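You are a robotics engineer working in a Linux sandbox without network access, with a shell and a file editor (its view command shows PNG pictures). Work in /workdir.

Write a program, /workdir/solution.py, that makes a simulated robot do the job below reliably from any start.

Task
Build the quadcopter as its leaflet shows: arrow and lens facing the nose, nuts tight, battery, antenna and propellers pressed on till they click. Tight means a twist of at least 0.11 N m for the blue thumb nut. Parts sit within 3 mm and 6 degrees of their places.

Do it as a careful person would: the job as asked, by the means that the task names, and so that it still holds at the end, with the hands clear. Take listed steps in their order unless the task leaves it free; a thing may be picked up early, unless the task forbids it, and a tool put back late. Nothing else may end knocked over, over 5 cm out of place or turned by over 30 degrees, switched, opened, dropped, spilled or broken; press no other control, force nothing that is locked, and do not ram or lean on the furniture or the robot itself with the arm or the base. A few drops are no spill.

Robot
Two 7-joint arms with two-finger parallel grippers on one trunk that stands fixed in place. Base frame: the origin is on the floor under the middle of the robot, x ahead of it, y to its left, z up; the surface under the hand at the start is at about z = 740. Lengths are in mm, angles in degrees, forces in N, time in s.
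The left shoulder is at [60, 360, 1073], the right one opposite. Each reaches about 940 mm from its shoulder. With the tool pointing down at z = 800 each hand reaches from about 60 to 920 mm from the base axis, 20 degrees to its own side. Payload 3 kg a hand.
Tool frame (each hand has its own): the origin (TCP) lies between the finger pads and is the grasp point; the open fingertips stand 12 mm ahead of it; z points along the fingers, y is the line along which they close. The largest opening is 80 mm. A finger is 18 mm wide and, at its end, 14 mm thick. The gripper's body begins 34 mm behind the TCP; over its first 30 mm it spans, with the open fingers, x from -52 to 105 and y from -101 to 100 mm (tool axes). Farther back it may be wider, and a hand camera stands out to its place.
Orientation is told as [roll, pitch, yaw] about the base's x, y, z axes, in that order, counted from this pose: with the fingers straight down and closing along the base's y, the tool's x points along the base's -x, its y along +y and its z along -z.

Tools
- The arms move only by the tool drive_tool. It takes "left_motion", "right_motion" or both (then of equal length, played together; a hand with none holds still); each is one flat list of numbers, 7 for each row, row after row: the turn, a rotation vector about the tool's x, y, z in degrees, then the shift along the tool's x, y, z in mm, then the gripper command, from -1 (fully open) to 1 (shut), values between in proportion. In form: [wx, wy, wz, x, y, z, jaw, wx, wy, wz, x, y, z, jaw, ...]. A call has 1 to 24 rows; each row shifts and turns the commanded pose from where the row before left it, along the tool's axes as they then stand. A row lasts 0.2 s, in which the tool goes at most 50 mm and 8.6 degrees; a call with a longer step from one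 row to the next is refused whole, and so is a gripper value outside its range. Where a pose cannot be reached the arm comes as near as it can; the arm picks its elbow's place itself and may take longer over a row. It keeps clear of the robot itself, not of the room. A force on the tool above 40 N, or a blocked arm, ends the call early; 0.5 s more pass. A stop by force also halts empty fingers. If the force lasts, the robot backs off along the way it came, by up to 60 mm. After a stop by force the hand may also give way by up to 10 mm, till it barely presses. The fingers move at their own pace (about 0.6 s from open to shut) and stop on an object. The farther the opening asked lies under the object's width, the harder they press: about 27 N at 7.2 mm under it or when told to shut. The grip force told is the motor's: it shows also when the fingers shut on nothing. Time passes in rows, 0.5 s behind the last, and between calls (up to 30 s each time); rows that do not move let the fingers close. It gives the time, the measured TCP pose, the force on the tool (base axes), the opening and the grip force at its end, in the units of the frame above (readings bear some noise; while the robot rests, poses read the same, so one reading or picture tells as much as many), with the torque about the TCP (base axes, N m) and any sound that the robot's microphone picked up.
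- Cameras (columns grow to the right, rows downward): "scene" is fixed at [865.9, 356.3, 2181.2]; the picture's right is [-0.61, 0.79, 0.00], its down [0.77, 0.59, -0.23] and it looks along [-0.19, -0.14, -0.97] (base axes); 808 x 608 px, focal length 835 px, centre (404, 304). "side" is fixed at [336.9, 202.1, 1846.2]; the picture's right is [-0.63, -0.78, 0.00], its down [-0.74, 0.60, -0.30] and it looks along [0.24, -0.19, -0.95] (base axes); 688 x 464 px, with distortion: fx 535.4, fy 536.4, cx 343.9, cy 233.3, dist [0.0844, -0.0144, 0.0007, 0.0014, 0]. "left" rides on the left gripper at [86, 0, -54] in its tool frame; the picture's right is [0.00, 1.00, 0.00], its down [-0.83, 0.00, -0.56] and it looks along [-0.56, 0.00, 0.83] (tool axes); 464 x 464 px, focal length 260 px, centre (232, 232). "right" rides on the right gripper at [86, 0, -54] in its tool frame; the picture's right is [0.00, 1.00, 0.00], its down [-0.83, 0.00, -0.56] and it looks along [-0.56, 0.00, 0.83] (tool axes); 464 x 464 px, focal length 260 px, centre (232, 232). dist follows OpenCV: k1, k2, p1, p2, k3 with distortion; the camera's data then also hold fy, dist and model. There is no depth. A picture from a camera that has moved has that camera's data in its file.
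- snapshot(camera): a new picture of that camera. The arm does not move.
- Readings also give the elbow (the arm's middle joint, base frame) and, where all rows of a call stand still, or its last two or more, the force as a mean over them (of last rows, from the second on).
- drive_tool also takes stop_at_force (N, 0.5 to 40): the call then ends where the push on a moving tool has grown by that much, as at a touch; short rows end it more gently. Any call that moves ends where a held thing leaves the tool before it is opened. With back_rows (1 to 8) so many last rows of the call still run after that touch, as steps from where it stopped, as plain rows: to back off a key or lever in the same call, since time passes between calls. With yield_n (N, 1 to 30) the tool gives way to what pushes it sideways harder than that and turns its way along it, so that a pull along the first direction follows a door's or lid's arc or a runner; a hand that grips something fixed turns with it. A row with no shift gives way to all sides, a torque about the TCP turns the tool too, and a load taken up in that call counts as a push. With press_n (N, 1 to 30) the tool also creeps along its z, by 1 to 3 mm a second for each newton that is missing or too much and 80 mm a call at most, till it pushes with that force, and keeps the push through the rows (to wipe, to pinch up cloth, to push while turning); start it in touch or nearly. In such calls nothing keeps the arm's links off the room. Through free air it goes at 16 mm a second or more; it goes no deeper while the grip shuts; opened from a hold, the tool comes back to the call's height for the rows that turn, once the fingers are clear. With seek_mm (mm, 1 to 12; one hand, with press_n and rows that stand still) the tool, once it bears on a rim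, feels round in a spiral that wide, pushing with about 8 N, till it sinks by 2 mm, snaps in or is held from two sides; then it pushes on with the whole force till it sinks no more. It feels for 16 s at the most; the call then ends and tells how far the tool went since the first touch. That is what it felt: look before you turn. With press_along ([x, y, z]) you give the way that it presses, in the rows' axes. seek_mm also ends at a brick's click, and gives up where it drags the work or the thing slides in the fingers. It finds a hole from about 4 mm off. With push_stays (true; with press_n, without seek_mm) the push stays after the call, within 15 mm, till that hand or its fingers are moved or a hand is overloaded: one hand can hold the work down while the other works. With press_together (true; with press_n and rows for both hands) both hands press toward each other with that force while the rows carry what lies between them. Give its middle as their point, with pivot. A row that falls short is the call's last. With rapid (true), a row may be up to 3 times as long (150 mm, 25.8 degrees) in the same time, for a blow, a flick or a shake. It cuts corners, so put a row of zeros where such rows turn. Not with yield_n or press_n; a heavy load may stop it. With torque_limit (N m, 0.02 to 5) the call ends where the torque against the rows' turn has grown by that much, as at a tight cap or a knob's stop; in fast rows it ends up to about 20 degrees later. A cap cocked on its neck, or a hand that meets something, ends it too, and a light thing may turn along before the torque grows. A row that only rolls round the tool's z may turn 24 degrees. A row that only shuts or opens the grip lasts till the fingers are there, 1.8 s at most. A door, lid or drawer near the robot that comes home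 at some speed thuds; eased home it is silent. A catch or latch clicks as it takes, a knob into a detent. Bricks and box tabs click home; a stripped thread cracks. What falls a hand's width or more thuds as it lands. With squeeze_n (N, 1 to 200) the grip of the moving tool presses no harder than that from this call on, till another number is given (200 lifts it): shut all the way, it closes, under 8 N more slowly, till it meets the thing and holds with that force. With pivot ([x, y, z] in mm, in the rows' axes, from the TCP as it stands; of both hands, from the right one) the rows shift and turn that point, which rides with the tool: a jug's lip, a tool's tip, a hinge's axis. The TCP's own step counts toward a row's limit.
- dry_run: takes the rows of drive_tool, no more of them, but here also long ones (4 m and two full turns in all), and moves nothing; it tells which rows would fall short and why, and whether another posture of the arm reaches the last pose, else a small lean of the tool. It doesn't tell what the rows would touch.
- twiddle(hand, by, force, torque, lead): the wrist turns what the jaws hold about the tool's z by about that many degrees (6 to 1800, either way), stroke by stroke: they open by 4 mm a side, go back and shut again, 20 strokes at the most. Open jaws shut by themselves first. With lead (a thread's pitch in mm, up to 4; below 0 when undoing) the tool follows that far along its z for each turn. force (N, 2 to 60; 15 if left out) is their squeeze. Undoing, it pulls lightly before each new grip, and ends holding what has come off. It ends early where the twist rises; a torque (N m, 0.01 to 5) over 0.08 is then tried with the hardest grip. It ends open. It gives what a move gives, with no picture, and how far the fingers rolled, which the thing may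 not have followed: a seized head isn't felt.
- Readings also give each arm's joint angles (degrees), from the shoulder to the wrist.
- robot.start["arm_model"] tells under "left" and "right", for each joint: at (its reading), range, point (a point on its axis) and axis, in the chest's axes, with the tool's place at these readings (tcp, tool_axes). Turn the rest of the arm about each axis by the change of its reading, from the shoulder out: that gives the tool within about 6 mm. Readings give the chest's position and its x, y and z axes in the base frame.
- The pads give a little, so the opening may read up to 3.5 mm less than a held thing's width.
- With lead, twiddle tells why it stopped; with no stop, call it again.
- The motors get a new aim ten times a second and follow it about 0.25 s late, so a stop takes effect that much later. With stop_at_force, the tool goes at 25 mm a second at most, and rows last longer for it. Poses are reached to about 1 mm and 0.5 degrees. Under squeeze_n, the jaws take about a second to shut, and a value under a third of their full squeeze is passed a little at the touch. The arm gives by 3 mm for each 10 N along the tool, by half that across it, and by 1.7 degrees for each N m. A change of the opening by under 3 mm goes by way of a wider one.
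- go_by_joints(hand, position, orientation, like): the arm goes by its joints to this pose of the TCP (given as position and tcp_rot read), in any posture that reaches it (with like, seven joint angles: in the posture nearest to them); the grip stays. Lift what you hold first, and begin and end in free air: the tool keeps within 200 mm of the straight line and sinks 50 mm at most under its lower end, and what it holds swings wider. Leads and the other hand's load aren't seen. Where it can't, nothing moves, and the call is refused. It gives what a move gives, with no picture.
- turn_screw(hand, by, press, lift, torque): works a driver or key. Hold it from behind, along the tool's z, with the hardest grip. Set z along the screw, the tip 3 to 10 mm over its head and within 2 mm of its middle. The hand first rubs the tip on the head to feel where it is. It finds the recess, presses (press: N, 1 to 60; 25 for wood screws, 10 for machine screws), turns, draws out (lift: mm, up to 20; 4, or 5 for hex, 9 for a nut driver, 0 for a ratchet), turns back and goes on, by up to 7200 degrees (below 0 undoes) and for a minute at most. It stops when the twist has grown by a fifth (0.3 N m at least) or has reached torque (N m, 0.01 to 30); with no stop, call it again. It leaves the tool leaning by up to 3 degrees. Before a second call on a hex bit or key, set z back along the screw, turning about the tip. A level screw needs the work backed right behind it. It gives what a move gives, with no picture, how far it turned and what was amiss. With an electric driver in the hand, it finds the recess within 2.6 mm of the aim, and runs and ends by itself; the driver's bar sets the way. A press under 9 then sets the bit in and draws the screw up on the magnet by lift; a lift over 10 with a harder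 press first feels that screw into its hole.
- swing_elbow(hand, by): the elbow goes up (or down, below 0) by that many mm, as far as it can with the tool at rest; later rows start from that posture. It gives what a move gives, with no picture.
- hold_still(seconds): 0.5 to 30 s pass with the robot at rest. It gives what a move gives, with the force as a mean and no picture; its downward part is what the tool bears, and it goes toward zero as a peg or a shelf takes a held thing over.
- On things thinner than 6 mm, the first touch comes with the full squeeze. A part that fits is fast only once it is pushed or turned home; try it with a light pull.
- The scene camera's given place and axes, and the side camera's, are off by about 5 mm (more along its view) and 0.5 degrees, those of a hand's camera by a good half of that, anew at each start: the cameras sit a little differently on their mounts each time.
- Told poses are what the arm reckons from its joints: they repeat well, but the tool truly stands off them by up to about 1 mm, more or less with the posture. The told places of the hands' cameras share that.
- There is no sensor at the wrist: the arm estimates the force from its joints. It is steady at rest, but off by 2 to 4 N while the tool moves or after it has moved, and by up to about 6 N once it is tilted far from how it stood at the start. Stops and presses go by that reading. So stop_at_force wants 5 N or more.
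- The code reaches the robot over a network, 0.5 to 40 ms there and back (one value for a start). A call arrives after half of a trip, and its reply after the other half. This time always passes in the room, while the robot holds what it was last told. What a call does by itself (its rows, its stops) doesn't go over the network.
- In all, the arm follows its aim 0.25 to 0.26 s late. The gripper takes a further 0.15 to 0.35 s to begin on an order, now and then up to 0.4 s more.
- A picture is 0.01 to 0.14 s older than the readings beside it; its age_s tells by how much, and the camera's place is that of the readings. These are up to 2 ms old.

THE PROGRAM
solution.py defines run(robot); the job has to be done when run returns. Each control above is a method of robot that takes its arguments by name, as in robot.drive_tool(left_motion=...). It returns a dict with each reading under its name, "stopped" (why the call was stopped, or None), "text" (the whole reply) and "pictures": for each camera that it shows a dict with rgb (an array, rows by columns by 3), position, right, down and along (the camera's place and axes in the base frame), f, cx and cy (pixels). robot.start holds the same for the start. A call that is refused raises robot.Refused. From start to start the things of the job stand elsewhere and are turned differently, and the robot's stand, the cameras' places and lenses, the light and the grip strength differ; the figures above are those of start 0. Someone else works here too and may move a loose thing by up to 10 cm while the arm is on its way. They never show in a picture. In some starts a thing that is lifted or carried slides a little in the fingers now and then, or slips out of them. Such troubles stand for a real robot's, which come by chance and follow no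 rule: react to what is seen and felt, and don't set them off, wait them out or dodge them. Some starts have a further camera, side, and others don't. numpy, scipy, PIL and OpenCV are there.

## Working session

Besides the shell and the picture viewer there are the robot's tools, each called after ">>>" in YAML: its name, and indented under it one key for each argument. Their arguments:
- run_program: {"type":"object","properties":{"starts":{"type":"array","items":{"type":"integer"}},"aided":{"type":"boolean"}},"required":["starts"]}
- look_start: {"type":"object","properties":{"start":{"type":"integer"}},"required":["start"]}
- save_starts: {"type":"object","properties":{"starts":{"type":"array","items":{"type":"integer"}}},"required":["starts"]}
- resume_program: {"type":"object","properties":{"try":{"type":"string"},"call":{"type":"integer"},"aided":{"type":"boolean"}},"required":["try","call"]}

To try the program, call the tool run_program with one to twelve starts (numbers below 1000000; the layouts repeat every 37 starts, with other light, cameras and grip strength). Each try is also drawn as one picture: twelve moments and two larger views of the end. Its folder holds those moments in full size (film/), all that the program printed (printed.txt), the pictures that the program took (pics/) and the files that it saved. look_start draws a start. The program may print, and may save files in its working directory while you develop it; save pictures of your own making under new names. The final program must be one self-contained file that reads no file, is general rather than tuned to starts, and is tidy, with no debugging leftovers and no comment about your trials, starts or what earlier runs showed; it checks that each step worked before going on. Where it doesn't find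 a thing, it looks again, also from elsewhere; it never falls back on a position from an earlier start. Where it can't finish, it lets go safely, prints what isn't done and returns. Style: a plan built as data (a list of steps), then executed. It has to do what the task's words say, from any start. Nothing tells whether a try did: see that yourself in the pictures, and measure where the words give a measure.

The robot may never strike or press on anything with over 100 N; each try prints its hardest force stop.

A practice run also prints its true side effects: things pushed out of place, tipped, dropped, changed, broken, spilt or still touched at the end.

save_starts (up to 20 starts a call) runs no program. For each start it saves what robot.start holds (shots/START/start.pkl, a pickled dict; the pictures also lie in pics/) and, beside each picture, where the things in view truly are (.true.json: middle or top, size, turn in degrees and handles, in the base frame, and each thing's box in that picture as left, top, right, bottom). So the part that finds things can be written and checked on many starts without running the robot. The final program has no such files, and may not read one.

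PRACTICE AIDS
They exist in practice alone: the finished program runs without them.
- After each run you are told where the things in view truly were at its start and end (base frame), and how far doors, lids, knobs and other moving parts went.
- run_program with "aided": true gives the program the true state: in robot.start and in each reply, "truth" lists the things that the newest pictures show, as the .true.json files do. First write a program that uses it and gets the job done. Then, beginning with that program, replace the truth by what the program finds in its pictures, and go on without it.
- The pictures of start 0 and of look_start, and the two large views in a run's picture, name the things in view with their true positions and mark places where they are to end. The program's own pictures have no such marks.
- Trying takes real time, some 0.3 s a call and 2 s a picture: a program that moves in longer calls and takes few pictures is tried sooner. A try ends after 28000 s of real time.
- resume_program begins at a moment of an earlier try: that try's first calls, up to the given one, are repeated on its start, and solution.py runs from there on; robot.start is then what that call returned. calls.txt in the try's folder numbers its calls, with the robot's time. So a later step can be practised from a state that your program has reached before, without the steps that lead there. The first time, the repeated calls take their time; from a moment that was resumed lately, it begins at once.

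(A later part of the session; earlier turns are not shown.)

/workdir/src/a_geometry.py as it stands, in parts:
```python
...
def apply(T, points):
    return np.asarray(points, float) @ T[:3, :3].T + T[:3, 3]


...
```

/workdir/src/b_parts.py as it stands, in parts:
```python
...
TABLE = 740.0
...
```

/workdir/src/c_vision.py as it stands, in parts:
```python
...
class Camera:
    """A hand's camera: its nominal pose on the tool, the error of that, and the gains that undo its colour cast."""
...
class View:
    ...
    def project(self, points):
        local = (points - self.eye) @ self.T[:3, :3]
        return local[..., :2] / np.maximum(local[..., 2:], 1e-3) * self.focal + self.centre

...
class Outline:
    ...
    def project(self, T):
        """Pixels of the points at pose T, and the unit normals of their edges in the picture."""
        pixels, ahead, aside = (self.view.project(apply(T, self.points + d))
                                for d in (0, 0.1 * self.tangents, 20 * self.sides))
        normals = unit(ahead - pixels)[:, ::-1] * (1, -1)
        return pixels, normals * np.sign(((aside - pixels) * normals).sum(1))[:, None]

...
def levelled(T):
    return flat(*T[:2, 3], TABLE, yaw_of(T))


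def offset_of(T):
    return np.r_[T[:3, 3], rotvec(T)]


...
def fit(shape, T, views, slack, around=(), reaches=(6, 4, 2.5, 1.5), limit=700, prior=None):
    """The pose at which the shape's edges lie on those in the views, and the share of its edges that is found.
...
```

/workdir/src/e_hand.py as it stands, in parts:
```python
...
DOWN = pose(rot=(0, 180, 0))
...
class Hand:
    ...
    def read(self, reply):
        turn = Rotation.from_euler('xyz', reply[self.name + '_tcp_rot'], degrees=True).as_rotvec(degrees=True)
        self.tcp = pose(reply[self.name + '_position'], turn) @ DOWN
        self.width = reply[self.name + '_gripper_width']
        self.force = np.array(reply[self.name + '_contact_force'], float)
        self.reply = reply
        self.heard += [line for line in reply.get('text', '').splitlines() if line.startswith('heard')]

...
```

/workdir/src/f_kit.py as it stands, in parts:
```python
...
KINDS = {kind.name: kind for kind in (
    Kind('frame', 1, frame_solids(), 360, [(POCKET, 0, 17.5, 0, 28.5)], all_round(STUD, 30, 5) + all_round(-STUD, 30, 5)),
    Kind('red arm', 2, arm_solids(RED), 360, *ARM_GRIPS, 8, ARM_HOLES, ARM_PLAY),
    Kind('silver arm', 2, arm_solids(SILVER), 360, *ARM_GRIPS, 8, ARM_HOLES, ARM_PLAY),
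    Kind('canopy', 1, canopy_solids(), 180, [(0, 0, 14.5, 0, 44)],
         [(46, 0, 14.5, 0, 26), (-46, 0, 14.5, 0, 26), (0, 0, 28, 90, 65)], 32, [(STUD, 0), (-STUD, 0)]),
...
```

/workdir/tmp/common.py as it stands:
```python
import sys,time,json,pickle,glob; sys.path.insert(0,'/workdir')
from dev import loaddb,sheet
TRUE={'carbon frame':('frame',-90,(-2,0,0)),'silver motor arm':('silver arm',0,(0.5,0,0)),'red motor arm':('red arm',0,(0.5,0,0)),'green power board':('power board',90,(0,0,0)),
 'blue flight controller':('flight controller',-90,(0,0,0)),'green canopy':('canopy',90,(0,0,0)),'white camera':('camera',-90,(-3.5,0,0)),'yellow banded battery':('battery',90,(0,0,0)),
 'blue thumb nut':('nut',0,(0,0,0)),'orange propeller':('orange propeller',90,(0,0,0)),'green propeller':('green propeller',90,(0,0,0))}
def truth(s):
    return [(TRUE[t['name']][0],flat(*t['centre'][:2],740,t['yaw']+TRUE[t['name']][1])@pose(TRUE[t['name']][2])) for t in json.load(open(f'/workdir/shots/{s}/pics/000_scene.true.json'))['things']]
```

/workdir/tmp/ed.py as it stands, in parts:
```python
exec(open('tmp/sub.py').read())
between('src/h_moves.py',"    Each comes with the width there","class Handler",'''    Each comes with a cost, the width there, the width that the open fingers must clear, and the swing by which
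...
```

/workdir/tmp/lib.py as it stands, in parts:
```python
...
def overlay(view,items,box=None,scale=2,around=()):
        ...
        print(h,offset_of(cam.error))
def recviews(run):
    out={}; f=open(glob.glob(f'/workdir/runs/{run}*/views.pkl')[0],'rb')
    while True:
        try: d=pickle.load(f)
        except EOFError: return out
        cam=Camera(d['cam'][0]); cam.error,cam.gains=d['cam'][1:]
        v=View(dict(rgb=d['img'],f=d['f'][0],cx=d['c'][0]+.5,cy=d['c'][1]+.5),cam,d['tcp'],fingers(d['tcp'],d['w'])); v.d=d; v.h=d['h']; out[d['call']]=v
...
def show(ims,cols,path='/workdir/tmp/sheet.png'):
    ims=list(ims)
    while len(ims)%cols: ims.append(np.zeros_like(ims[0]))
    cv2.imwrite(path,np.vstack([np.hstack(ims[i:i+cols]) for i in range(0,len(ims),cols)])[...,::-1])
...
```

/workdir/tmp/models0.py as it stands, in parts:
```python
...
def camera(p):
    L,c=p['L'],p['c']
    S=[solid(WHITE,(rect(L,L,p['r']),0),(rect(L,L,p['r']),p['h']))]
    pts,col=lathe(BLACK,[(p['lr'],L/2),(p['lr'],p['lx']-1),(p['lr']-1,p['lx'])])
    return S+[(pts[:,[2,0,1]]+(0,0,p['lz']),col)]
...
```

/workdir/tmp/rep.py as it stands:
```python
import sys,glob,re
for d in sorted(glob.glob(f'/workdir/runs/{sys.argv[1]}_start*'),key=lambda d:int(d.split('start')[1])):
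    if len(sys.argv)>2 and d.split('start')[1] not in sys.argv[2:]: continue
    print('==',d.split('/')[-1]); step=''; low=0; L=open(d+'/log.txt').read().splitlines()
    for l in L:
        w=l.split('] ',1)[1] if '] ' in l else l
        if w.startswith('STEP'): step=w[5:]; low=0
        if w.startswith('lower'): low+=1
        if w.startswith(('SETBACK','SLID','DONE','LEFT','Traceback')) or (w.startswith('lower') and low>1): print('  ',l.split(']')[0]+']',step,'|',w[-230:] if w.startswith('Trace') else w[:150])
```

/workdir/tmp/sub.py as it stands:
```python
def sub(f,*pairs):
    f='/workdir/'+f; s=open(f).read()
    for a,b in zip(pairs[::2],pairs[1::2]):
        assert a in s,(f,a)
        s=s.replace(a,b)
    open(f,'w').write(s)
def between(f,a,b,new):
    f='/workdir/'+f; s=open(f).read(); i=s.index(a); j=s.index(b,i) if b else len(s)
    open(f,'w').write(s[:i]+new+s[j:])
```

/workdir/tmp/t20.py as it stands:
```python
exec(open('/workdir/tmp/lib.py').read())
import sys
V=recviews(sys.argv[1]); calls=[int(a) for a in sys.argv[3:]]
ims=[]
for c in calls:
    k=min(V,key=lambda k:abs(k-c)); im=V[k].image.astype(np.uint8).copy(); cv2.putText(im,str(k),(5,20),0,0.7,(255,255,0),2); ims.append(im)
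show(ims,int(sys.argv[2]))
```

```bash
cd /workdir; python tmp/rep.py 028 6 16 25 | grep -v "nut |" | cut -c1-150; awk '/STEP lay camera/,/STEP lay canopy/' runs/028_start16/log.txt | cut -c1-170
```

```text
== 028_start6
   [172 244s] lay rear right arm | SLID [ 0.06 0.04 -0.02 0.01 0.06 0.28]
   [608 933s] click antenna | SETBACK the antenna did not stay where it was laid
   [619 949s] click antenna | SLID [ 0.46 -0.29 0.89 -0.11 -1.52 -0.22]
   [641 979s] click antenna | SLID [ 0. 0.1 -0.06 0.71 0.25 -0.01]
   [649 991s] click front right propeller | SETBACK the green propeller is not where it was
   [777 1166s] withdraw | DONE []
== 028_start16
   [69 119s] lay front right arm | SLID [-0.04 -0.02 -0.01 0. -0.02 -0.11]
   [74 126s] lay front right arm | SLID [-0. -0.04 0.01 -0.05 0.05 -0.11]
   [153 240s] lay rear right arm | SLID [ 0.37 0.01 0.5 0.01 -4.12 -0.21]
   [237 365s] lay camera | SETBACK the right hand was stopped on its way: stopped in row 20 (right hand): the held thing left the tool; the commanded 
   [282 422s] lay camera | lower [-0.01 -0.14 8.72 -0.17 0.11 -0.14] [ 1.6 -1.3 1.4] True []
   [290 431s] lay camera | lower [ 1.26 0.11 0.09 -0.12 0.05 0.01] [2.6 1.1 1.7] True []
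   [303 451s] lay canopy | SETBACK the canopy is not where it was
   [315 472s] lay canopy | SLID [-0.24 -0.05 2.97 -0.23 -0.1 -0.11]
   [538 853s] click antenna | SLID [ 0.01 0.13 -0.05 1.45 -0.18 -0. ]
   [559 881s] click front right propeller | SLID [-0.08 -0.15 0.01 -0.88 0.3 0.03]
   [631 986s] inspect quadcopter | SETBACK not at its place: power board
   [636 1000s] withdraw | DONE []
== 028_start25
   [114 173s] lay rear left arm | SLID [ 0.02 -0. -0. 0.04 0.02 0.12]
   [120 181s] lay rear left arm | SLID [ 0. -0.02 -0. 0.03 -0.04 0.19]
   [135 205s] lay rear right arm | SLID [ 0.23 0.02 -0.11 -0.04 0. -0.24]
   [155 233s] lay rear right arm | SLID [-0. -0.01 -0.02 -0.01 -0.02 -0.11]
   [166 248s] lay rear right arm | lower [ 0.38 0.01 -0.04 -0.12 0.08 -0.01] [0.3 1.1 1.1] True []
   [167 248s] lay rear right arm | SLID [-0.01 0.03 -0.01 0.03 0.05 -0.15]
   [239 356s] lay camera | SLID [ 0.72 -0.02 1.33 0.17 9.35 -0.65]
   [481 787s] click battery | SETBACK the fingers missed the battery
   [490 799s] click battery | SETBACK the fingers missed the battery
   [499 811s] click battery | SETBACK the fingers missed the battery
   [508 822s] click battery | SETBACK the fingers missed the battery
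   [517 834s] click battery | SETBACK the fingers missed the battery
   [526 846s] click battery | SETBACK the fingers missed the battery
   [535 858s] click battery | SETBACK the fingers missed the battery
   [537 867s] withdraw | LEFT ['battery']
[226 344s] STEP lay camera
[226 344s] fetch camera [ 673.08 -214.82] (2.89 1.35 right)
[229 352s] sight camera [-0.51 0.63 0.02 -0. -0.02 -0.44] 0.92 0.92
[231 354s] sight camera [-0.02 0.13 0.21 0. -0.01 0.03] 0.82 0.76
[233 358s] down [-0.11 -0.28 0.14 -0.3 0.03 0.06] [ 2. -0.6 0.1] None
[234 359s] shut 21.60 21.70 [ 1.9 0. -1.2]
[235 359s] held [ 0.81 -0.28 0.01 0.15 -0.1 0.22] 0.63 [-0.57 0.11 22.96 0.14 0.13 -0.28]
[237 365s] SETBACK the right hand was stopped on its way: stopped in row 20 (right hand): the held thing left the tool; the commanded pose is now the measured one
[240 369s] search camera True 1 [(0.86, array([509., -82.])), (0.17, array([402., 94.]))]
[240 369s] fetch camera [509.12 -82.5 ] (28.86 27.32 right)
[240 369s] shift camera right [ 2.74 0. 24.13 0. 20. 0. ] 0.00 3.48
[242 373s] sight camera [ 0.38 0.26 0.01 0. 0. -0.13] 0.96 0.96
[244 375s] sight camera [-0.01 0.02 0.15 0. -0.02 0.01] 0.93 0.90
[246 378s] down [-0.13 -0.21 0.47 -0.2 0.01 0.28] [3.1 0.8 1.4] None
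[247 380s] shut 21.60 21.70 [2.9 0.5 1.5]
[248 380s] held [ 0.76 -0.09 -0.01 0.21 -0.03 0.26] 0.67 [ 1.95 -0.05 23.66 -0.02 20.04 -0.6 ]
[249 381s] place camera (1.92 [520. -20. 740. 0. 0. 60.] [521.01 -18.34 763.66 -10.49 18.14 58.77]) 2
[251 382s] load [-0.06 0.07 0.05 0.11 0.01 0.13] 0.97 0.11 97
[257 390s] sight camera [-0.18 -0.04 -0.03 0. -0.02 -0.77] 0.90 0.90
[257 390s] fetch camera [519.69 -20.6 ] (1.69 0.15 right)
[259 392s] sight camera [-0.14 0.18 0.04 -0.01 -0.01 0.05] 0.94 0.93
[261 393s] sight camera [ 0.09 0.08 0.33 -0.01 -0.03 0.26] 0.79 0.69
[263 397s] down [ 0.16 -0.07 -0.36 -0.12 0.05 -0.18] [ 1.5 -0.6 -0.1] None
[264 398s] shut 21.60 21.70 [ 1. -1.4 0.3]
[265 398s] held [ 0.62 -0.08 0.05 -0.05 0.03 0.32] 0.56 [-0.85 0.08 23.31 0.17 0.02 -0.15]
[268 405s] load [ 0.08 0.04 0.05 -0.11 -0.3 -0.3 ] 0.58 0.25 54
[268 405s] drone [-0.83 0.04 -0.01 -0.06 0.04 -0.12] 0.74 [0.66 0.68 0.64 0.82 0.76 0.76 0.91]
[270 407s] load [-0.29 0.03 0.31 -0.01 -0.38 -0. ] 0.46 0.20 54
[270 407s] drone [ 0.16 -0.14 0.1 -0.04 0.04 -0. ] 0.66 [0.58 0.66 0.59 0.82 0.74 0.63 0.78]
[271 408s] line [-0.46 0.34 -0.22 -0.05 -0.03 0.26]
[272 410s] line [-0.13 -0.26 0.18 -0.15 -0.03 -0.24]
[273 412s] line [-0.01 -0.2 -0.32 -0.15 -0.03 -0.24]
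[274 413s] lower [ 0.21 -0.49 8.78 -0.15 -0.03 -0.24] [2.6 1.3 0.6] True []
[275 413s] load [ 0.16 -0.02 -0.11 -0. 0.33 -0.24] 0.36 0.20 54
[278 416s] load [-0.09 0.02 0.13 -0.12 -0.17 -0.37] 0.66 0.22 54
[278 416s] drone [ 0.16 0.05 -0.01 0. -0.06 -0.09] 0.74 [0.65 0.65 0.64 0.81 0.79 0.77 0.91]
[280 418s] load [-0.28 0.01 0.31 0. -0.35 0.06] 0.41 0.18 54
[280 418s] drone [ 0.04 0.05 -0.18 0.02 0.02 -0.01] 0.71 [0.59 0.65 0.6 0.81 0.75 0.73 0.88]
[281 420s] line [-0.1 -0.11 0.32 -0.17 0.11 -0.14]
[282 422s] lower [-0.01 -0.14 8.72 -0.17 0.11 -0.14] [ 1.6 -1.3 1.4] True []
[283 422s] load [-0.51 0.06 0.17 -0.1 0.77 -0.13] 0.36 0.35 54
[286 424s] load [-0.04 0.01 0.14 -0.11 -0.31 -0.44] 0.64 0.24 54
[286 424s] drone [-0.17 -0.07 0.22 -0.02 -0.02 -0. ] 0.73 [0.65 0.65 0.65 0.82 0.76 0.73 0.9 ]
[288 426s] load [-0.41 0.02 0.37 -0.03 -0.39 0.14] 0.50 0.26 54
[288 426s] drone [-0.05 0.1 -0.14 0.06 -0.03 -0.04] 0.70 [0.6 0.66 0.63 0.76 0.78 0.69 0.84]
[289 428s] line [-0.13 -0.1 0.69 -0.12 0.05 0.01]
[290 431s] lower [ 1.26 0.11 0.09 -0.12 0.05 0.01] [2.6 1.1 1.7] True []
[291 431s] load [ 0. 0.1 0.21 -0.07 -1.17 0.36] 0.28 0.32 54
[295 435s] drone [ 0.08 -0.04 0.12 -0.08 0.04 0.1 ] 0.74 [0.58 0.66 0.67 0.77 0.78 0.74 0.92 0.85]
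[295 435s] RESULT camera [ 0.06 0.17 0.23 -0.18 0.51 -0.41] 0.85 117
[295 435s] SAVED camera
[295 435s] STEP lay canopy
```

```bash
cd /workdir; cat > tmp/t22.py <<'E'
import sys,glob,re,collections
import numpy as np
np.set_printoptions(suppress=True,precision=2,linewidth=200)
D=collections.defaultdict(list)
for d in sorted(sum([glob.glob(f'/workdir/runs/{r}_start*') for r in sys.argv[1:]],[])):
    kind=None
    for l in open(d+'/log.txt'):
        w=l.split('] ',1)[-1]
        if w.startswith('sight'): kind=w[6:w.index('[')].strip()
        if w.startswith('held'):
            n=[float(x) for x in re.findall(r'-?\d+\.?\d*(?:e-?\d+)?',w)]
            o=np.array(n[:6]); g=np.array(n[7:])
            if abs(g[3])+abs(g[4])>3: continue
            a=np.radians(g[5]); R=np.array([[np.cos(a),np.sin(a)],[-np.sin(a),np.cos(a)]])
            D[kind].append((d.split('start')[1],R@o[:2],o[2],n[6],round(g[5])))
for k,v in D.items():
    print(k)
    for s,xy,z,sup,yaw in v: print('   ',s,xy,z,sup,yaw,end=';')
    print()
E
python tmp/t22.py 028; grep -h "RESULT" runs/028_start*/log.txt | cut -d']' -f2- | sort | grep -vE "arm|prop|nut" | cut -c1-120
```

```text
frame
    14 [ 0.17 -0.33] 0.03 0.7 -180;    16 [0.21 0.63] 0.24 0.61 -180;    21 [0.21 0.19] 0.14 0.67 180;    25 [-0.17 -0.35] 0.15 0.67 180;    6 [ 0.07 -0.53] 0.1 0.74 180;
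red arm
    14 [-0.46 -0.37] -0.09 0.6 -1;    14 [-0.01  0.17] 0.26 0.73 180;    16 [-0.13 -0.27] 0.36 0.66 -180;    16 [-0.28 -0.04] 0.15 0.67 180;    21 [-0.14  0.11] 0.36 0.74 180;    21 [-0.48 -0.65] -0.23 0.7 0;    25 [-0.53  0.25] -0.32 0.67 0;    25 [-0.29  0.53] 0.01 0.7 180;    6 [-0.2   0.36] -0.17 0.72 180;    6 [0.01 0.02] 0.33 0.76 180;    6 [-0.16 -0.37] 0.06 0.63 0;
silver arm
    14 [-0.16  0.01] -0.14 0.67 0;    14 [-0.1  -0.37] 0.24 0.69 0;    14 [-0.28  0.35] -0.09 0.68 0;    16 [ 0.17 -0.04] -0.02 0.68 0;    16 [0.46 0.22] -0.01 0.48 0;    16 [ 0.05 -0.07] 0.38 0.72 -180;    21 [-0.05 -0.51] -0.13 0.73 0;    21 [ 0.09 -0.6 ] -0.12 0.62 0;    25 [-0.39  0.14] 0.03 0.66 0;    25 [-1.4  -0.73] -0.2 0.45 1;    25 [-0.27 -0.37] 0.38 0.74 -179;    6 [0.31 0.32] 0.01 0.64 0;    6 [ 0.02 -0.66] -0.25 0.67 0;
power board
    14 [-0.07 -0.14] 0.16 0.74 0;    16 [0.2  0.53] -0.08 0.7 0;    21 [-0.19 -0.26] 0.14 0.78 -90;    21 [-0.27  0.26] -0.1 0.77 180;    25 [-0.47  0.08] -0.01 0.76 0;    6 [0.04 0.04] 0.1 0.76 -180;
flight controller
    14 [0.33 0.29] 0.28 0.78 0;    16 [ 0.29 -0.01] 0.4 0.79 0;    21 [-0.51  0.  ] 0.13 0.87 0;    25 [-0.72 -0.31] 0.25 0.92 -180;    6 [0.42 0.58] 0.29 0.87 180;
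camera
    14 [0.12 0.03] 0.01 0.6 0;    16 [ 0.81 -0.28] 0.01 0.63 0;    16 [ 0.62 -0.08] 0.05 0.56 0;    21 [ 0.83 -0.1 ] 0.04 0.56 -1;    25 [ 0.44 -0.13] 0.02 0.55 180;    6 [0.2  0.79] 0.08 0.65 0;
canopy
    14 [-0.71 -0.4 ] 0.48 0.57 180;    16 [ 0.36 -0.39] 0.09 0.56 0;    21 [-0.33  0.14] 0.06 0.51 180;    25 [-0.47  0.25] -0.01 0.57 180;    6 [-0.47  0.3 ] 0.52 0.61 -180;
nut
    14 [0.97 0.57] 0.11 0.53 60;    14 [ 0.39 -0.05] 0.04 0.62 60;    16 [0.58 0.29] 0.04 0.6 40;    16 [1.04 0.14] 0.05 0.61 80;    21 [ 1.21 -0.59] 0.1 0.53 100;    21 [ 1.57 -0.59] 0.11 0.49 60;    25 [ 0.13 -0.66] 0.02 0.54 20;    25 [-0.01 -0.37] 0.0 0.35 80;    6 [1.01 0.63] 0.09 0.6 40;    6 [ 1.16 -0.76] 0.09 0.56 40;
battery
    14 [-0.06 -0.1 ] 0.0 0.74 -180;    16 [0.27 0.74] 0.44 0.73 0;    6 [0.29 0.36] 0.36 0.83 0;
antenna
    14 [ 0.24 -0.88] 0.09 0.48 60;    16 [ 0.39 -0.52] 0.12 0.39 60;    6 [-0.04 -0.32] 0.1 0.6 100;
orange propeller
    14 [ 0.35 -0.42] 0.31 0.85 -180;    16 [0.07 0.56] 0.4 0.83 0;    16 [0.   0.36] 0.26 0.84 -180;    6 [0.34 0.14] 0.34 0.86 0;    6 [ 0.11 -0.3 ] 0.29 0.85 0;
green propeller
    14 [-0.38  0.21] 0.01 0.85 0;    16 [-0.45  0.19] 0.15 0.82 0;    16 [0.47 0.83] 0.58 0.77 180;    6 [-0.03 -0.3 ] 0.25 0.85 -180;    6 [-0.12  0.2 ] 0.22 0.85 0;    6 [ 0.26 -0.42] 0.31 0.84 -180;
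 RESULT antenna [ 0.01 0.03 0.1 -0.64 0.01 -0. ] 0.88 162
 RESULT antenna [ 0.04 0.01 0.12 -0.29 0.32 -0. ] 0.92 154
 RESULT antenna [ 0.09 -0.02 -0.06 -0.69 0.27 -0. ] 0.90 151
 RESULT battery [ 0.44 -0. 0.17 0.01 -0. -0.25] 0.75 328
 RESULT battery [ 0.46 -0.02 0.27 0.05 0.04 0.17] 0.89 335
 RESULT battery [-0.43 0.1 0.18 0.03 0.11 -0.04] 0.83 334
 RESULT camera [ 0.01 -0.09 0.14 0.44 -0.16 -0.34] 0.69 119
 RESULT camera [ 0.06 0.17 0.23 -0.18 0.51 -0.41] 0.85 117
 RESULT camera [ 0.19 -0.07 0.07 0.17 -0.27 -0.28] 0.88 159
 RESULT camera [-0.06 0.04 0.14 -0.21 -0.08 -0. ] 0.92 119
 RESULT camera [-0.09 -0.21 0.13 0.51 0.06 -0.51] 0.93 120
 RESULT canopy [ 0.32 -0.41 0.03 0.08 0.06 -0.08] 0.67 442
 RESULT canopy [ 0.39 0.15 -0.08 -0.06 -0.06 -0.04] 0.73 440
 RESULT canopy [-0.09 0.5 0.04 -0.03 0.02 -0.01] 0.69 442
 RESULT canopy [-0.19 -0.34 0.02 0.05 -0.05 0.06] 0.80 444
 RESULT canopy [-0.26 0.04 -0.01 -0.01 0.06 -0.21] 0.75 441
 RESULT flight controller [ 0.08 0.24 0.17 -0.03 -0.34 0.07] 0.95 499
 RESULT flight controller [ 0.18 0. 0.22 -0.02 -0.21 0.08] 0.93 495
 RESULT flight controller [-0.11 -0.01 0.18 0.01 -0.29 -0.1 ] 0.85 496
 RESULT flight controller [-0.15 0.05 0.15 -0.01 0.15 -0.06] 0.98 499
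 RESULT flight controller [-0.25 -0.07 0.2 0.01 0.15 0.07] 0.95 514
 RESULT power board [ 0.1 0.04 0.07 0.04 -0.05 -0.08] 0.74 417
 RESULT power board [ 0.19 -0.11 0.03 0.01 0.04 -0.11] 0.65 419
 RESULT power board [ 0.36 -0.14 0.06 -0.03 -0.08 -0.14] 0.75 416
 RESULT power board [-0. -0.15 -0.09 0. -0.07 0.27] 0.80 419
 RESULT power board [-0.26 0.3 0.04 0.05 -0.09 0.05] 0.79 414
```

```bash
cd /workdir; cat > tmp/t23.py <<'E'
exec(open('/workdir/tmp/lib.py').read())
import sys
ims=[]
for run,call,kind in [('028_start14',275,'nut'),('028_start21',419,'nut'),('028_start6',392,'nut'),('028_start16',265,'camera'),('028_start16',235,'camera'),('028_start25',346,'nut')]:
    V=recviews(run); v=V[call]; nxt=V[min(k for k in V if k>call)]
    T=v.tcp@nxt.d['held'][1]
    print(offset_of(nxt.d['held'][1]@DOWN), offset_of(v.camera.error))
    ims.append(overlay(v,[(KINDS[kind].shape,T)],(v.project(T[:3,3]+(0,0,8 if kind=='nut' else 14)),250),5 if kind=='nut' else 4))
show(ims,3)
E
python tmp/t23.py
```

```text
bash: 26379 Killed                     python tmp/t23.py
```

View /workdir/tmp/sheet.png

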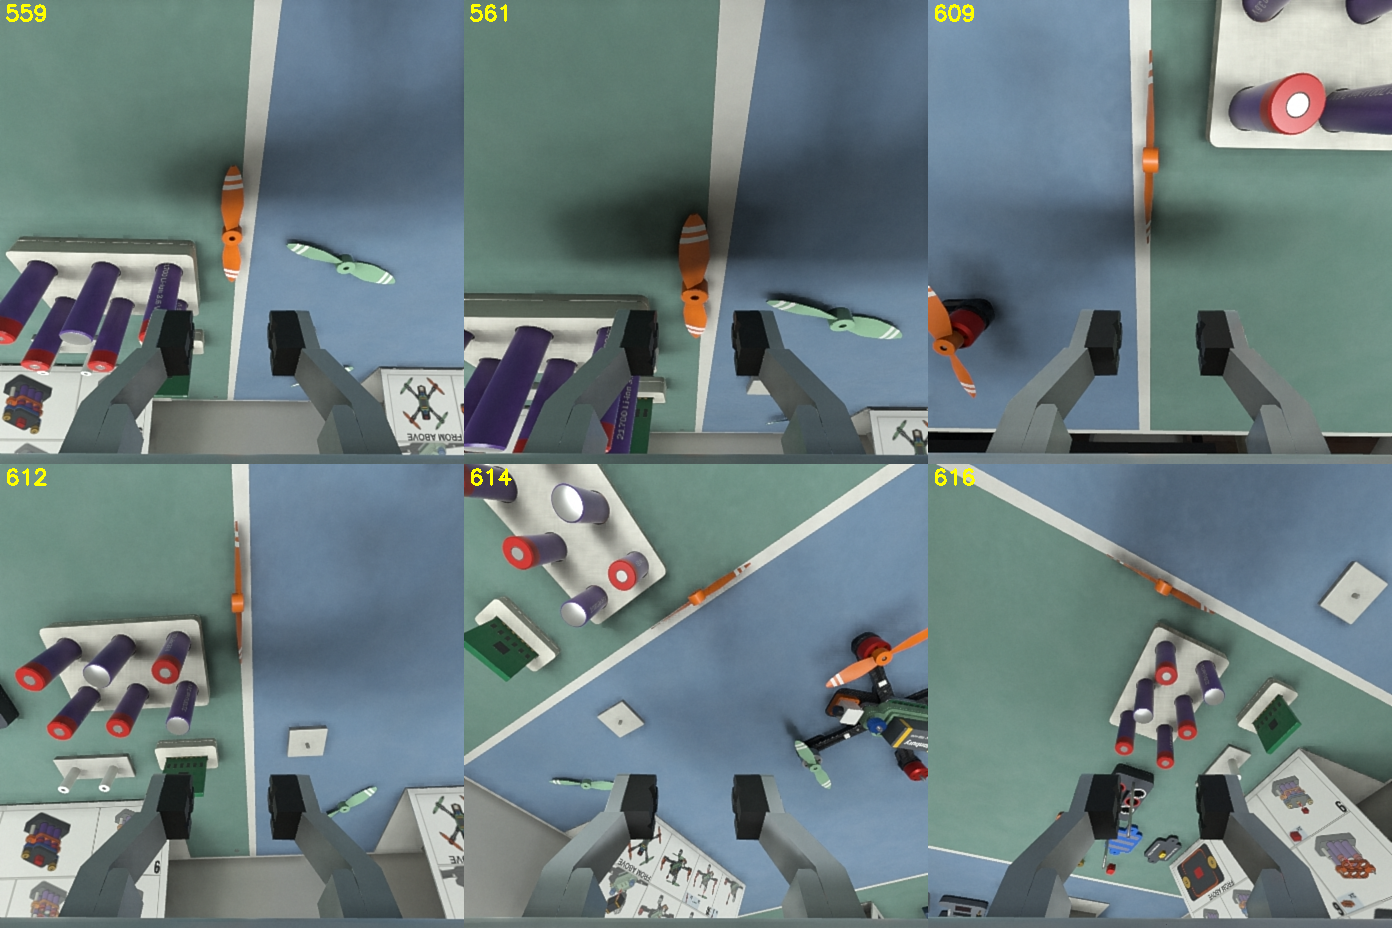

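```bash
cd /workdir; python - <<'E'
exec(open('tmp/sub.py').read())
sub('tmp/lib.py',"def recviews(run):","def recviews(run,lo=0,hi=9999):","        cam=Camera(d['cam'][0]);","        if d['call']<lo: continue\n        if d['call']>hi: return out\n        cam=Camera(d['cam'][0]);")
sub('tmp/t23.py',"recviews(run)","recviews(run,call,call+12)")
sub('tmp/t20.py',"V=recviews(sys.argv[1]); calls=[int(a) for a in sys.argv[3:]]","calls=[int(a) for a in sys.argv[3:]]; V=recviews(sys.argv[1],min(calls)-4,max(calls)+4)")
E
python tmp/t23.py
```

```text
[-1.22  0.15 19.1  -0.35 -0.35 60.13] [-0.27 -1.75 -1.37  0.32 -0.01 -0.06]
[-1.18 -0.07 18.89 -0.01 -0.12 59.91] [-1.43 -1.66 -0.36  0.1  -0.23 -0.09]
[-1.93 -0.1  18.39 -0.48 -0.12 39.93] [ 0.95  0.87  1.47 -0.28  0.13  0.11]
[-0.85 -0.15 23.31  0.17 -0.02 -0.15] [-2.9  -1.32 -4.68 -0.09 -0.02  0.08]Traceback (most recent call last):
  File "/workdir/tmp/t23.py", line 6, in <module>
    T=v.tcp@nxt.d['held'][1]
            ~~~~~~~~~~~~~^^^
TypeError: 'NoneType' object is not subscriptable
```

View /workdir/tmp/sheet.png

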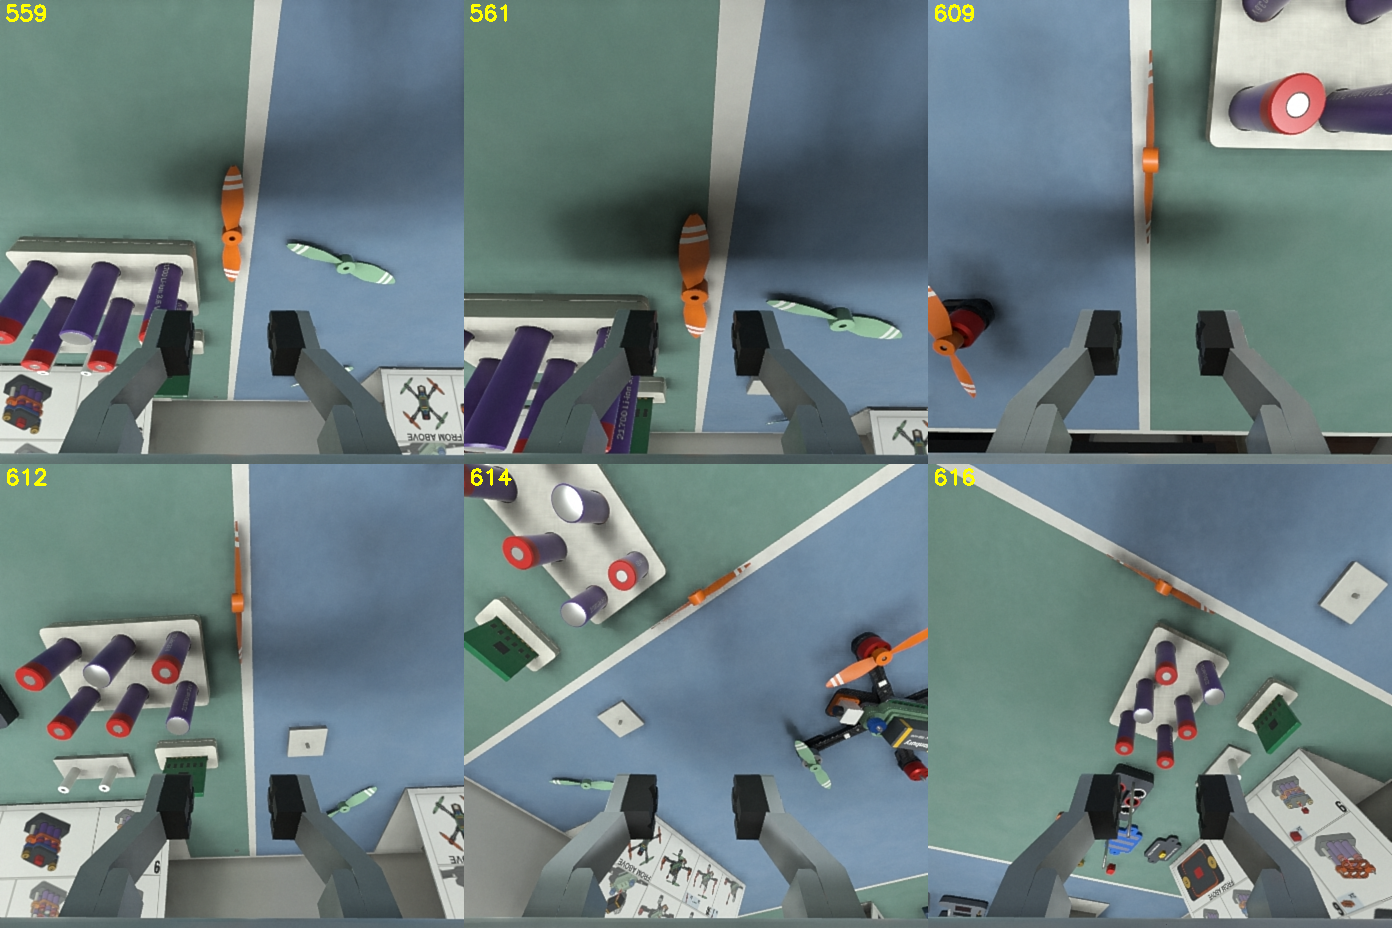

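```bash
cd /workdir; sed -i "s/('028_start16',235,'camera')/('028_start25',290,'nut')/" tmp/t23.py; python tmp/t23.py
```

```text
[-1.22  0.15 19.1  -0.35 -0.35 60.13] [-0.27 -1.75 -1.37  0.32 -0.01 -0.06]
[-1.18 -0.07 18.89 -0.01 -0.12 59.91] [-1.43 -1.66 -0.36  0.1  -0.23 -0.09]
[-1.93 -0.1  18.39 -0.48 -0.12 39.93] [ 0.95  0.87  1.47 -0.28  0.13  0.11]
[-0.85 -0.15 23.31  0.17 -0.02 -0.15] [-2.9  -1.32 -4.68 -0.09 -0.02  0.08]
[ 0.33 -0.15 18.41 -0.22  0.02 19.67] [ 0.6   0.74 -4.54 -0.11 -0.16 -0.14]
[-0.13  0.   19.29 -0.35 -0.41 79.89] [ 0.6   0.74 -4.54 -0.11 -0.16 -0.14]
```

View /workdir/tmp/sheet.png

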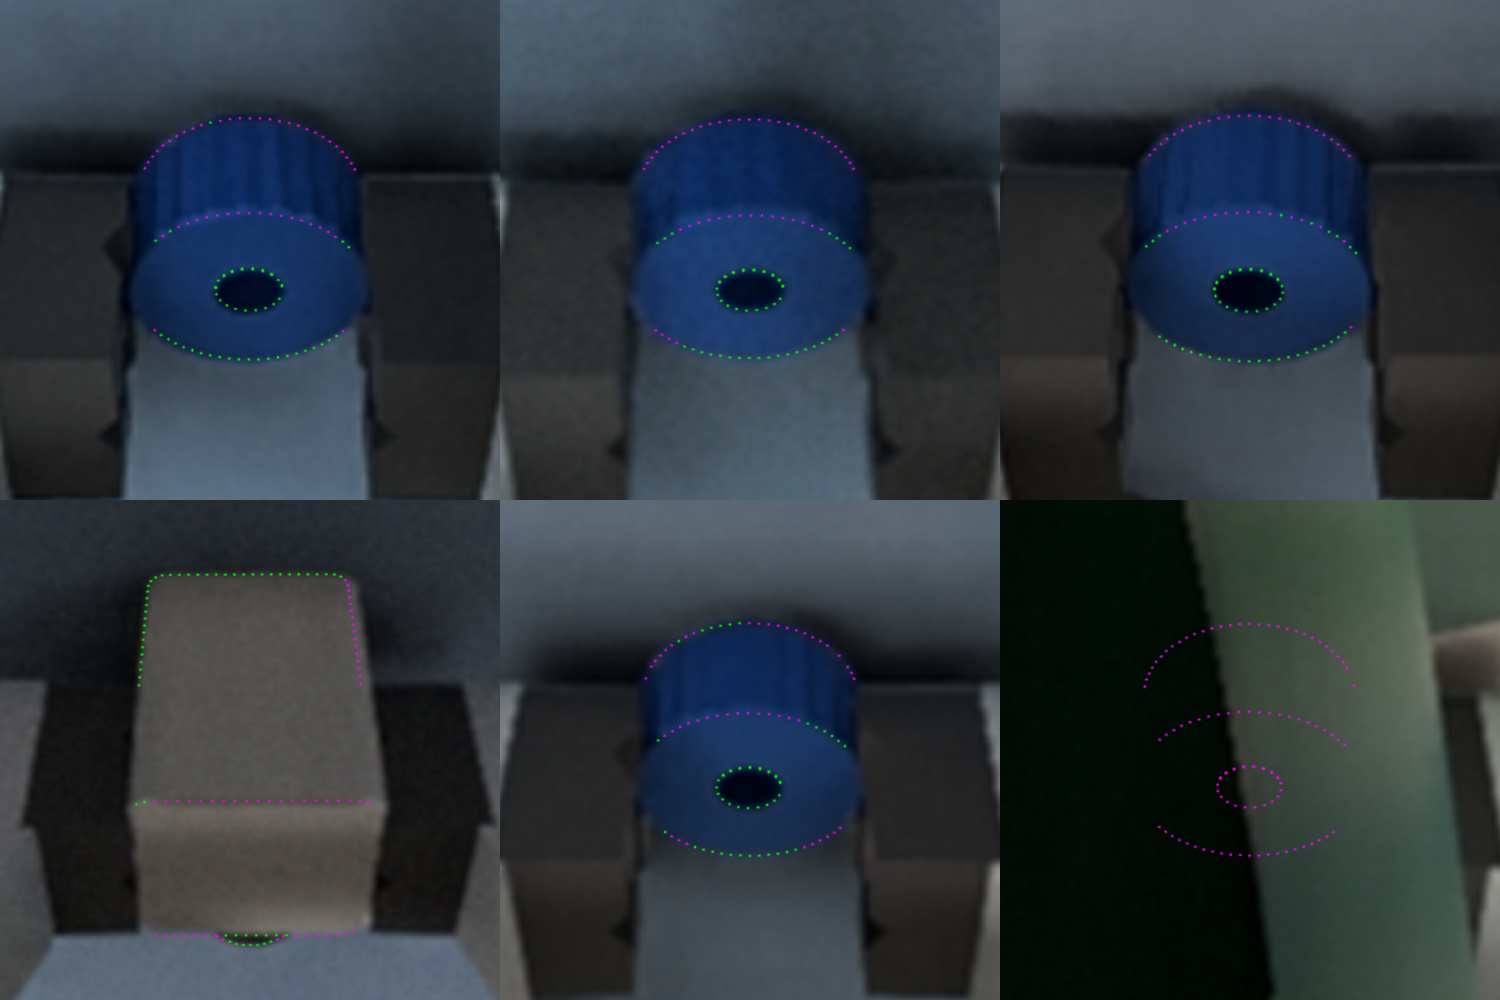

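```bash
cd /workdir; cat > tmp/t24.py <<'E'
exec(open('/workdir/tmp/lib.py').read())
import sys,re
D=collections.defaultdict(list)
for s in (6,14,16,21,25):
    run=f'028_start{s}'; picks=[]; sights=[]
    for l in open(f'/workdir/runs/{run}/log.txt'):
        if '] ' not in l: continue
        c=int(l[1:].split()[0]); w=l.split('] ',1)[1]
        if w.startswith('sight'): kind=w[6:w.index('[')].strip(); sights.append(c)
        if w.startswith('held') and c<800: picks.append((kind,sights[-2],sights[-1],c))
    for kind,a,b,c in picks:
        if kind not in sys.argv[1:]: continue
        V=recviews(run,a,c+14); nxt=V[min(k for k in V if k>c)]
        if not nxt.d['held']: continue
        T=V[c].tcp@nxt.d['held'][1]; K=KINDS[kind]
        if V[c].tcp[2,2]>-0.99: continue
        L=levelled(T); res=[]
        for vs in ([a,b],[a,b,c],[b,c],[c]):
            F,sup=K.fit(T,[V[k] for k in vs],(6,6,5,0.15,0.15,10),reaches=(3,2,1.5,1.5),prior=L)
            o=apply(inv(V[c].tcp),F[:3,3]); res.append(f'x{o[0]:5.2f} y{o[1]:5.2f} z{F[2,3]-TABLE:5.2f} ({sup:.2f})')
        o=apply(inv(V[c].tcp),T[:3,3])
        print(kind,s,V[c].h[0],f'used x{o[0]:5.2f} z{T[2,3]-TABLE:5.2f} |',' | '.join(res))
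E
python tmp/t24.py nut camera antenna 'flight controller' battery 'orange propeller' | sort -s -k1,1
```

```text
antenna 6 r used x 0.57 z 0.58 | x 0.77 y 0.02 z 0.79 (0.86) | x 0.88 y-0.05 z 0.93 (0.71) | x 1.16 y-0.04 z 1.21 (0.66) | x 1.20 y-0.45 z 1.30 (0.61)
antenna 14 r used x-0.40 z 0.20 | x-0.11 y 0.24 z 0.17 (0.89) | x-0.07 y 0.24 z 0.17 (0.71) | x 0.33 y 0.24 z 0.49 (0.65) | x 0.74 y-0.65 z 0.89 (0.49)
antenna 16 r used x-0.78 z 0.52 | x-0.16 y 0.42 z 0.64 (0.82) | x 0.23 y 0.34 z 1.13 (0.66) | x 0.38 y 0.32 z 1.28 (0.61) | x 1.26 y-0.13 z 2.14 (0.51)
battery 6 r used x-0.53 z 0.93 | x-0.17 y-0.34 z 0.69 (0.84) | x 0.07 y-0.19 z 1.19 (0.80) | x 0.23 y-0.25 z 1.30 (0.78) | x-0.30 y-0.01 z 1.06 (0.82)
battery 14 l used x 0.26 z 0.44 | x 0.26 y 0.19 z 0.52 (0.82) | x 0.19 y 0.17 z 0.42 (0.79) | x 0.28 y 0.21 z 0.48 (0.79) | x 0.37 y 0.14 z 0.49 (0.73)
battery 16 r used x 0.32 z 0.87 | x 0.66 y-0.49 z 0.52 (0.79) | x 1.01 y-0.49 z 1.21 (0.66) | x 1.48 y 0.07 z 1.51 (0.62) | x 0.83 y 0.50 z 1.24 (0.73)
camera 6 l used x-0.29 z 0.33 | x 0.13 y-0.93 z 0.56 (0.89) | x 0.05 y-0.87 z 0.50 (0.75) | x-0.23 y-0.83 z 0.32 (0.67) | x-1.80 y-0.54 z-0.61 (0.69)
camera 14 r used x 0.72 z 0.03 | x 0.77 y 0.01 z-0.07 (0.80) | x 0.90 y 0.04 z 0.12 (0.73) | x 1.70 y-0.05 z 0.52 (0.62) | x 2.77 y 0.04 z 1.02 (0.58)
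camera 16 r used x-0.85 z 0.39 | x 0.25 y-0.04 z 0.90 (0.79) | x 0.58 y-0.05 z 1.65 (0.73) | x-0.30 y-0.06 z 0.81 (0.66) | x-0.66 y-0.13 z 0.58 (0.57)
camera 21 r used x-0.31 z 0.52 | x 0.95 y 0.29 z 0.99 (0.87) | x 1.09 y 0.23 z 1.21 (0.75) | x 1.28 y 0.28 z 1.34 (0.68) | x-1.03 y 0.52 z-0.01 (0.62)
camera 25 r used x-1.25 z-0.02 | x-0.98 y 0.44 z-0.27 (0.71) | x-0.58 y 0.42 z 0.33 (0.65) | x-0.45 y 0.50 z 0.46 (0.61) | x 1.34 y 0.03 z 1.76 (0.61)
flight controller 6 l used x 0.07 z 0.51 | x 0.59 y-0.67 z 0.38 (0.85) | x 1.00 y-0.52 z 1.08 (0.77) | x 1.42 y-0.54 z 1.42 (0.78) | x 0.91 y-0.07 z 1.14 (0.89)
flight controller 14 l used x 0.71 z 0.31 | x 1.05 y-0.19 z 0.05 (0.83) | x 1.52 y-0.12 z 0.85 (0.77) | x 1.93 y-0.13 z 1.15 (0.78) | x 1.51 y 0.08 z 0.89 (0.80)
flight controller 16 l used x-0.33 z 0.93 | x 0.13 y-0.02 z 0.79 (0.81) | x 0.59 y 0.00 z 1.57 (0.79) | x 0.86 y 0.06 z 1.78 (0.82) | x 0.73 y-0.01 z 1.72 (0.81)
flight controller 21 l used x 0.55 z 1.17 | x 0.42 y 0.16 z 1.57 (0.84) | x-0.06 y 0.11 z 0.84 (0.83) | x-0.01 y 0.11 z 0.86 (0.85) | x 1.16 y 0.14 z 1.57 (0.85)
flight controller 25 l used x 0.33 z 0.02 | x-0.46 y 0.41 z-0.33 (0.88) | x-0.57 y 0.28 z-0.56 (0.84) | x-0.31 y 0.31 z-0.37 (0.84) | x 0.97 y 0.12 z 0.47 (0.91)
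nut 6 r used x-1.30 z 0.12 | x-0.28 y-0.70 z 0.03 (0.95) | x 0.26 y-0.62 z 0.90 (0.82) | x 0.78 y-0.55 z 1.36 (0.76) | x 0.61 y-0.05 z 1.39 (0.70)
nut 6 r used x-1.93 z-0.09 | x-0.96 y 0.67 z-0.46 (0.95) | x-0.04 y 0.62 z 1.01 (0.76) | x 0.71 y 0.58 z 1.62 (0.69) | x 0.36 y-0.09 z 1.48 (0.61)
nut 14 r used x-1.22 z-0.41 | x-0.85 y-0.43 z-1.35 (0.90) | x 0.50 y-0.35 z 0.68 (0.73) | x 1.66 y-0.28 z 1.55 (0.75) | x 1.83 y 0.02 z 1.74 (0.66)
nut 14 r used x 0.34 z-0.26 | x 0.34 y 0.08 z-0.84 (0.94) | x 0.97 y 0.06 z 0.09 (0.85) | x 1.40 y 0.09 z 0.43 (0.81) | x 2.14 y 0.03 z 0.96 (0.65)
nut 16 r used x-0.60 z-0.03 | x-0.16 y-0.07 z-0.25 (0.89) | x 0.38 y 0.01 z 0.60 (0.78) | x 0.52 y 0.07 z 0.70 (0.74) | x-0.65 y 0.26 z-0.05 (0.61)
nut 16 r used x-1.72 z 0.15 | x-0.42 y 0.03 z 0.44 (0.76) | x 0.05 y 0.10 z 1.31 (0.68) | x 0.08 y 0.19 z 1.34 (0.64) | x-2.18 y 0.25 z-0.13 (0.59)
nut 21 r used x-1.81 z 0.02 | x-0.74 y 0.54 z-0.28 (0.88) | x 0.12 y 0.43 z 1.07 (0.74) | x 0.55 y 0.29 z 1.44 (0.70) | x 1.18 y-0.01 z 1.91 (0.57)
nut 21 r used x-1.18 z 0.01 | x 0.15 y 0.51 z-0.41 (0.91) | x 1.12 y 0.47 z 1.08 (0.73) | x 1.70 y 0.37 z 1.61 (0.68) | x 2.49 y-0.25 z 2.36 (0.57)
nut 25 r used x 0.33 z-0.11 | x 0.22 y 0.52 z-0.49 (0.87) | x 0.52 y 0.43 z-0.03 (0.72) | x 0.87 y 0.46 z 0.27 (0.64) | x 1.05 y-0.19 z 0.39 (0.55)
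nut 25 r used x-0.13 z-0.29 | x-0.65 y 0.39 z-1.01 (0.82) | x-0.66 y 0.39 z-1.03 (0.57) | x-0.65 y 0.43 z-0.99 (0.39) | x 1.15 y-0.24 z-0.77 (0.02)
orange propeller 6 r used x-0.30 z 1.09 | x 0.14 y-0.22 z 0.92 (0.95) | x 0.40 y-0.15 z 1.57 (0.89) | x 0.62 y-0.13 z 1.76 (0.87) | x 0.22 y-0.06 z 1.61 (0.88)
orange propeller 6 r used x-0.18 z 0.94 | x 0.01 y 0.31 z 0.81 (0.95) | x 0.21 y 0.21 z 1.27 (0.89) | x 0.38 y 0.18 z 1.41 (0.87) | x 0.13 y 0.01 z 1.25 (0.87)
orange propeller 14 r used x-0.11 z 0.93 | x 0.33 y 0.46 z 0.78 (0.91) | x 0.63 y 0.20 z 1.47 (0.82) | x 0.86 y 0.35 z 1.71 (0.77) | x 0.38 y 0.04 z 1.39 (0.87)
orange propeller 16 r used x-0.26 z 1.55 | x-0.03 y-0.33 z 1.45 (0.93) | x 0.11 y-0.17 z 1.82 (0.82) | x 0.20 y 0.00 z 1.91 (0.83) | x 0.18 y 0.20 z 1.98 (0.85)
orange propeller 16 r used x 0.11 z 1.64 | x 0.33 y-0.15 z 1.74 (0.95) | x 0.41 y-0.03 z 1.90 (0.89) | x 0.46 y 0.01 z 1.96 (0.87) | x 0.44 y 0.19 z 1.96 (0.85)
```

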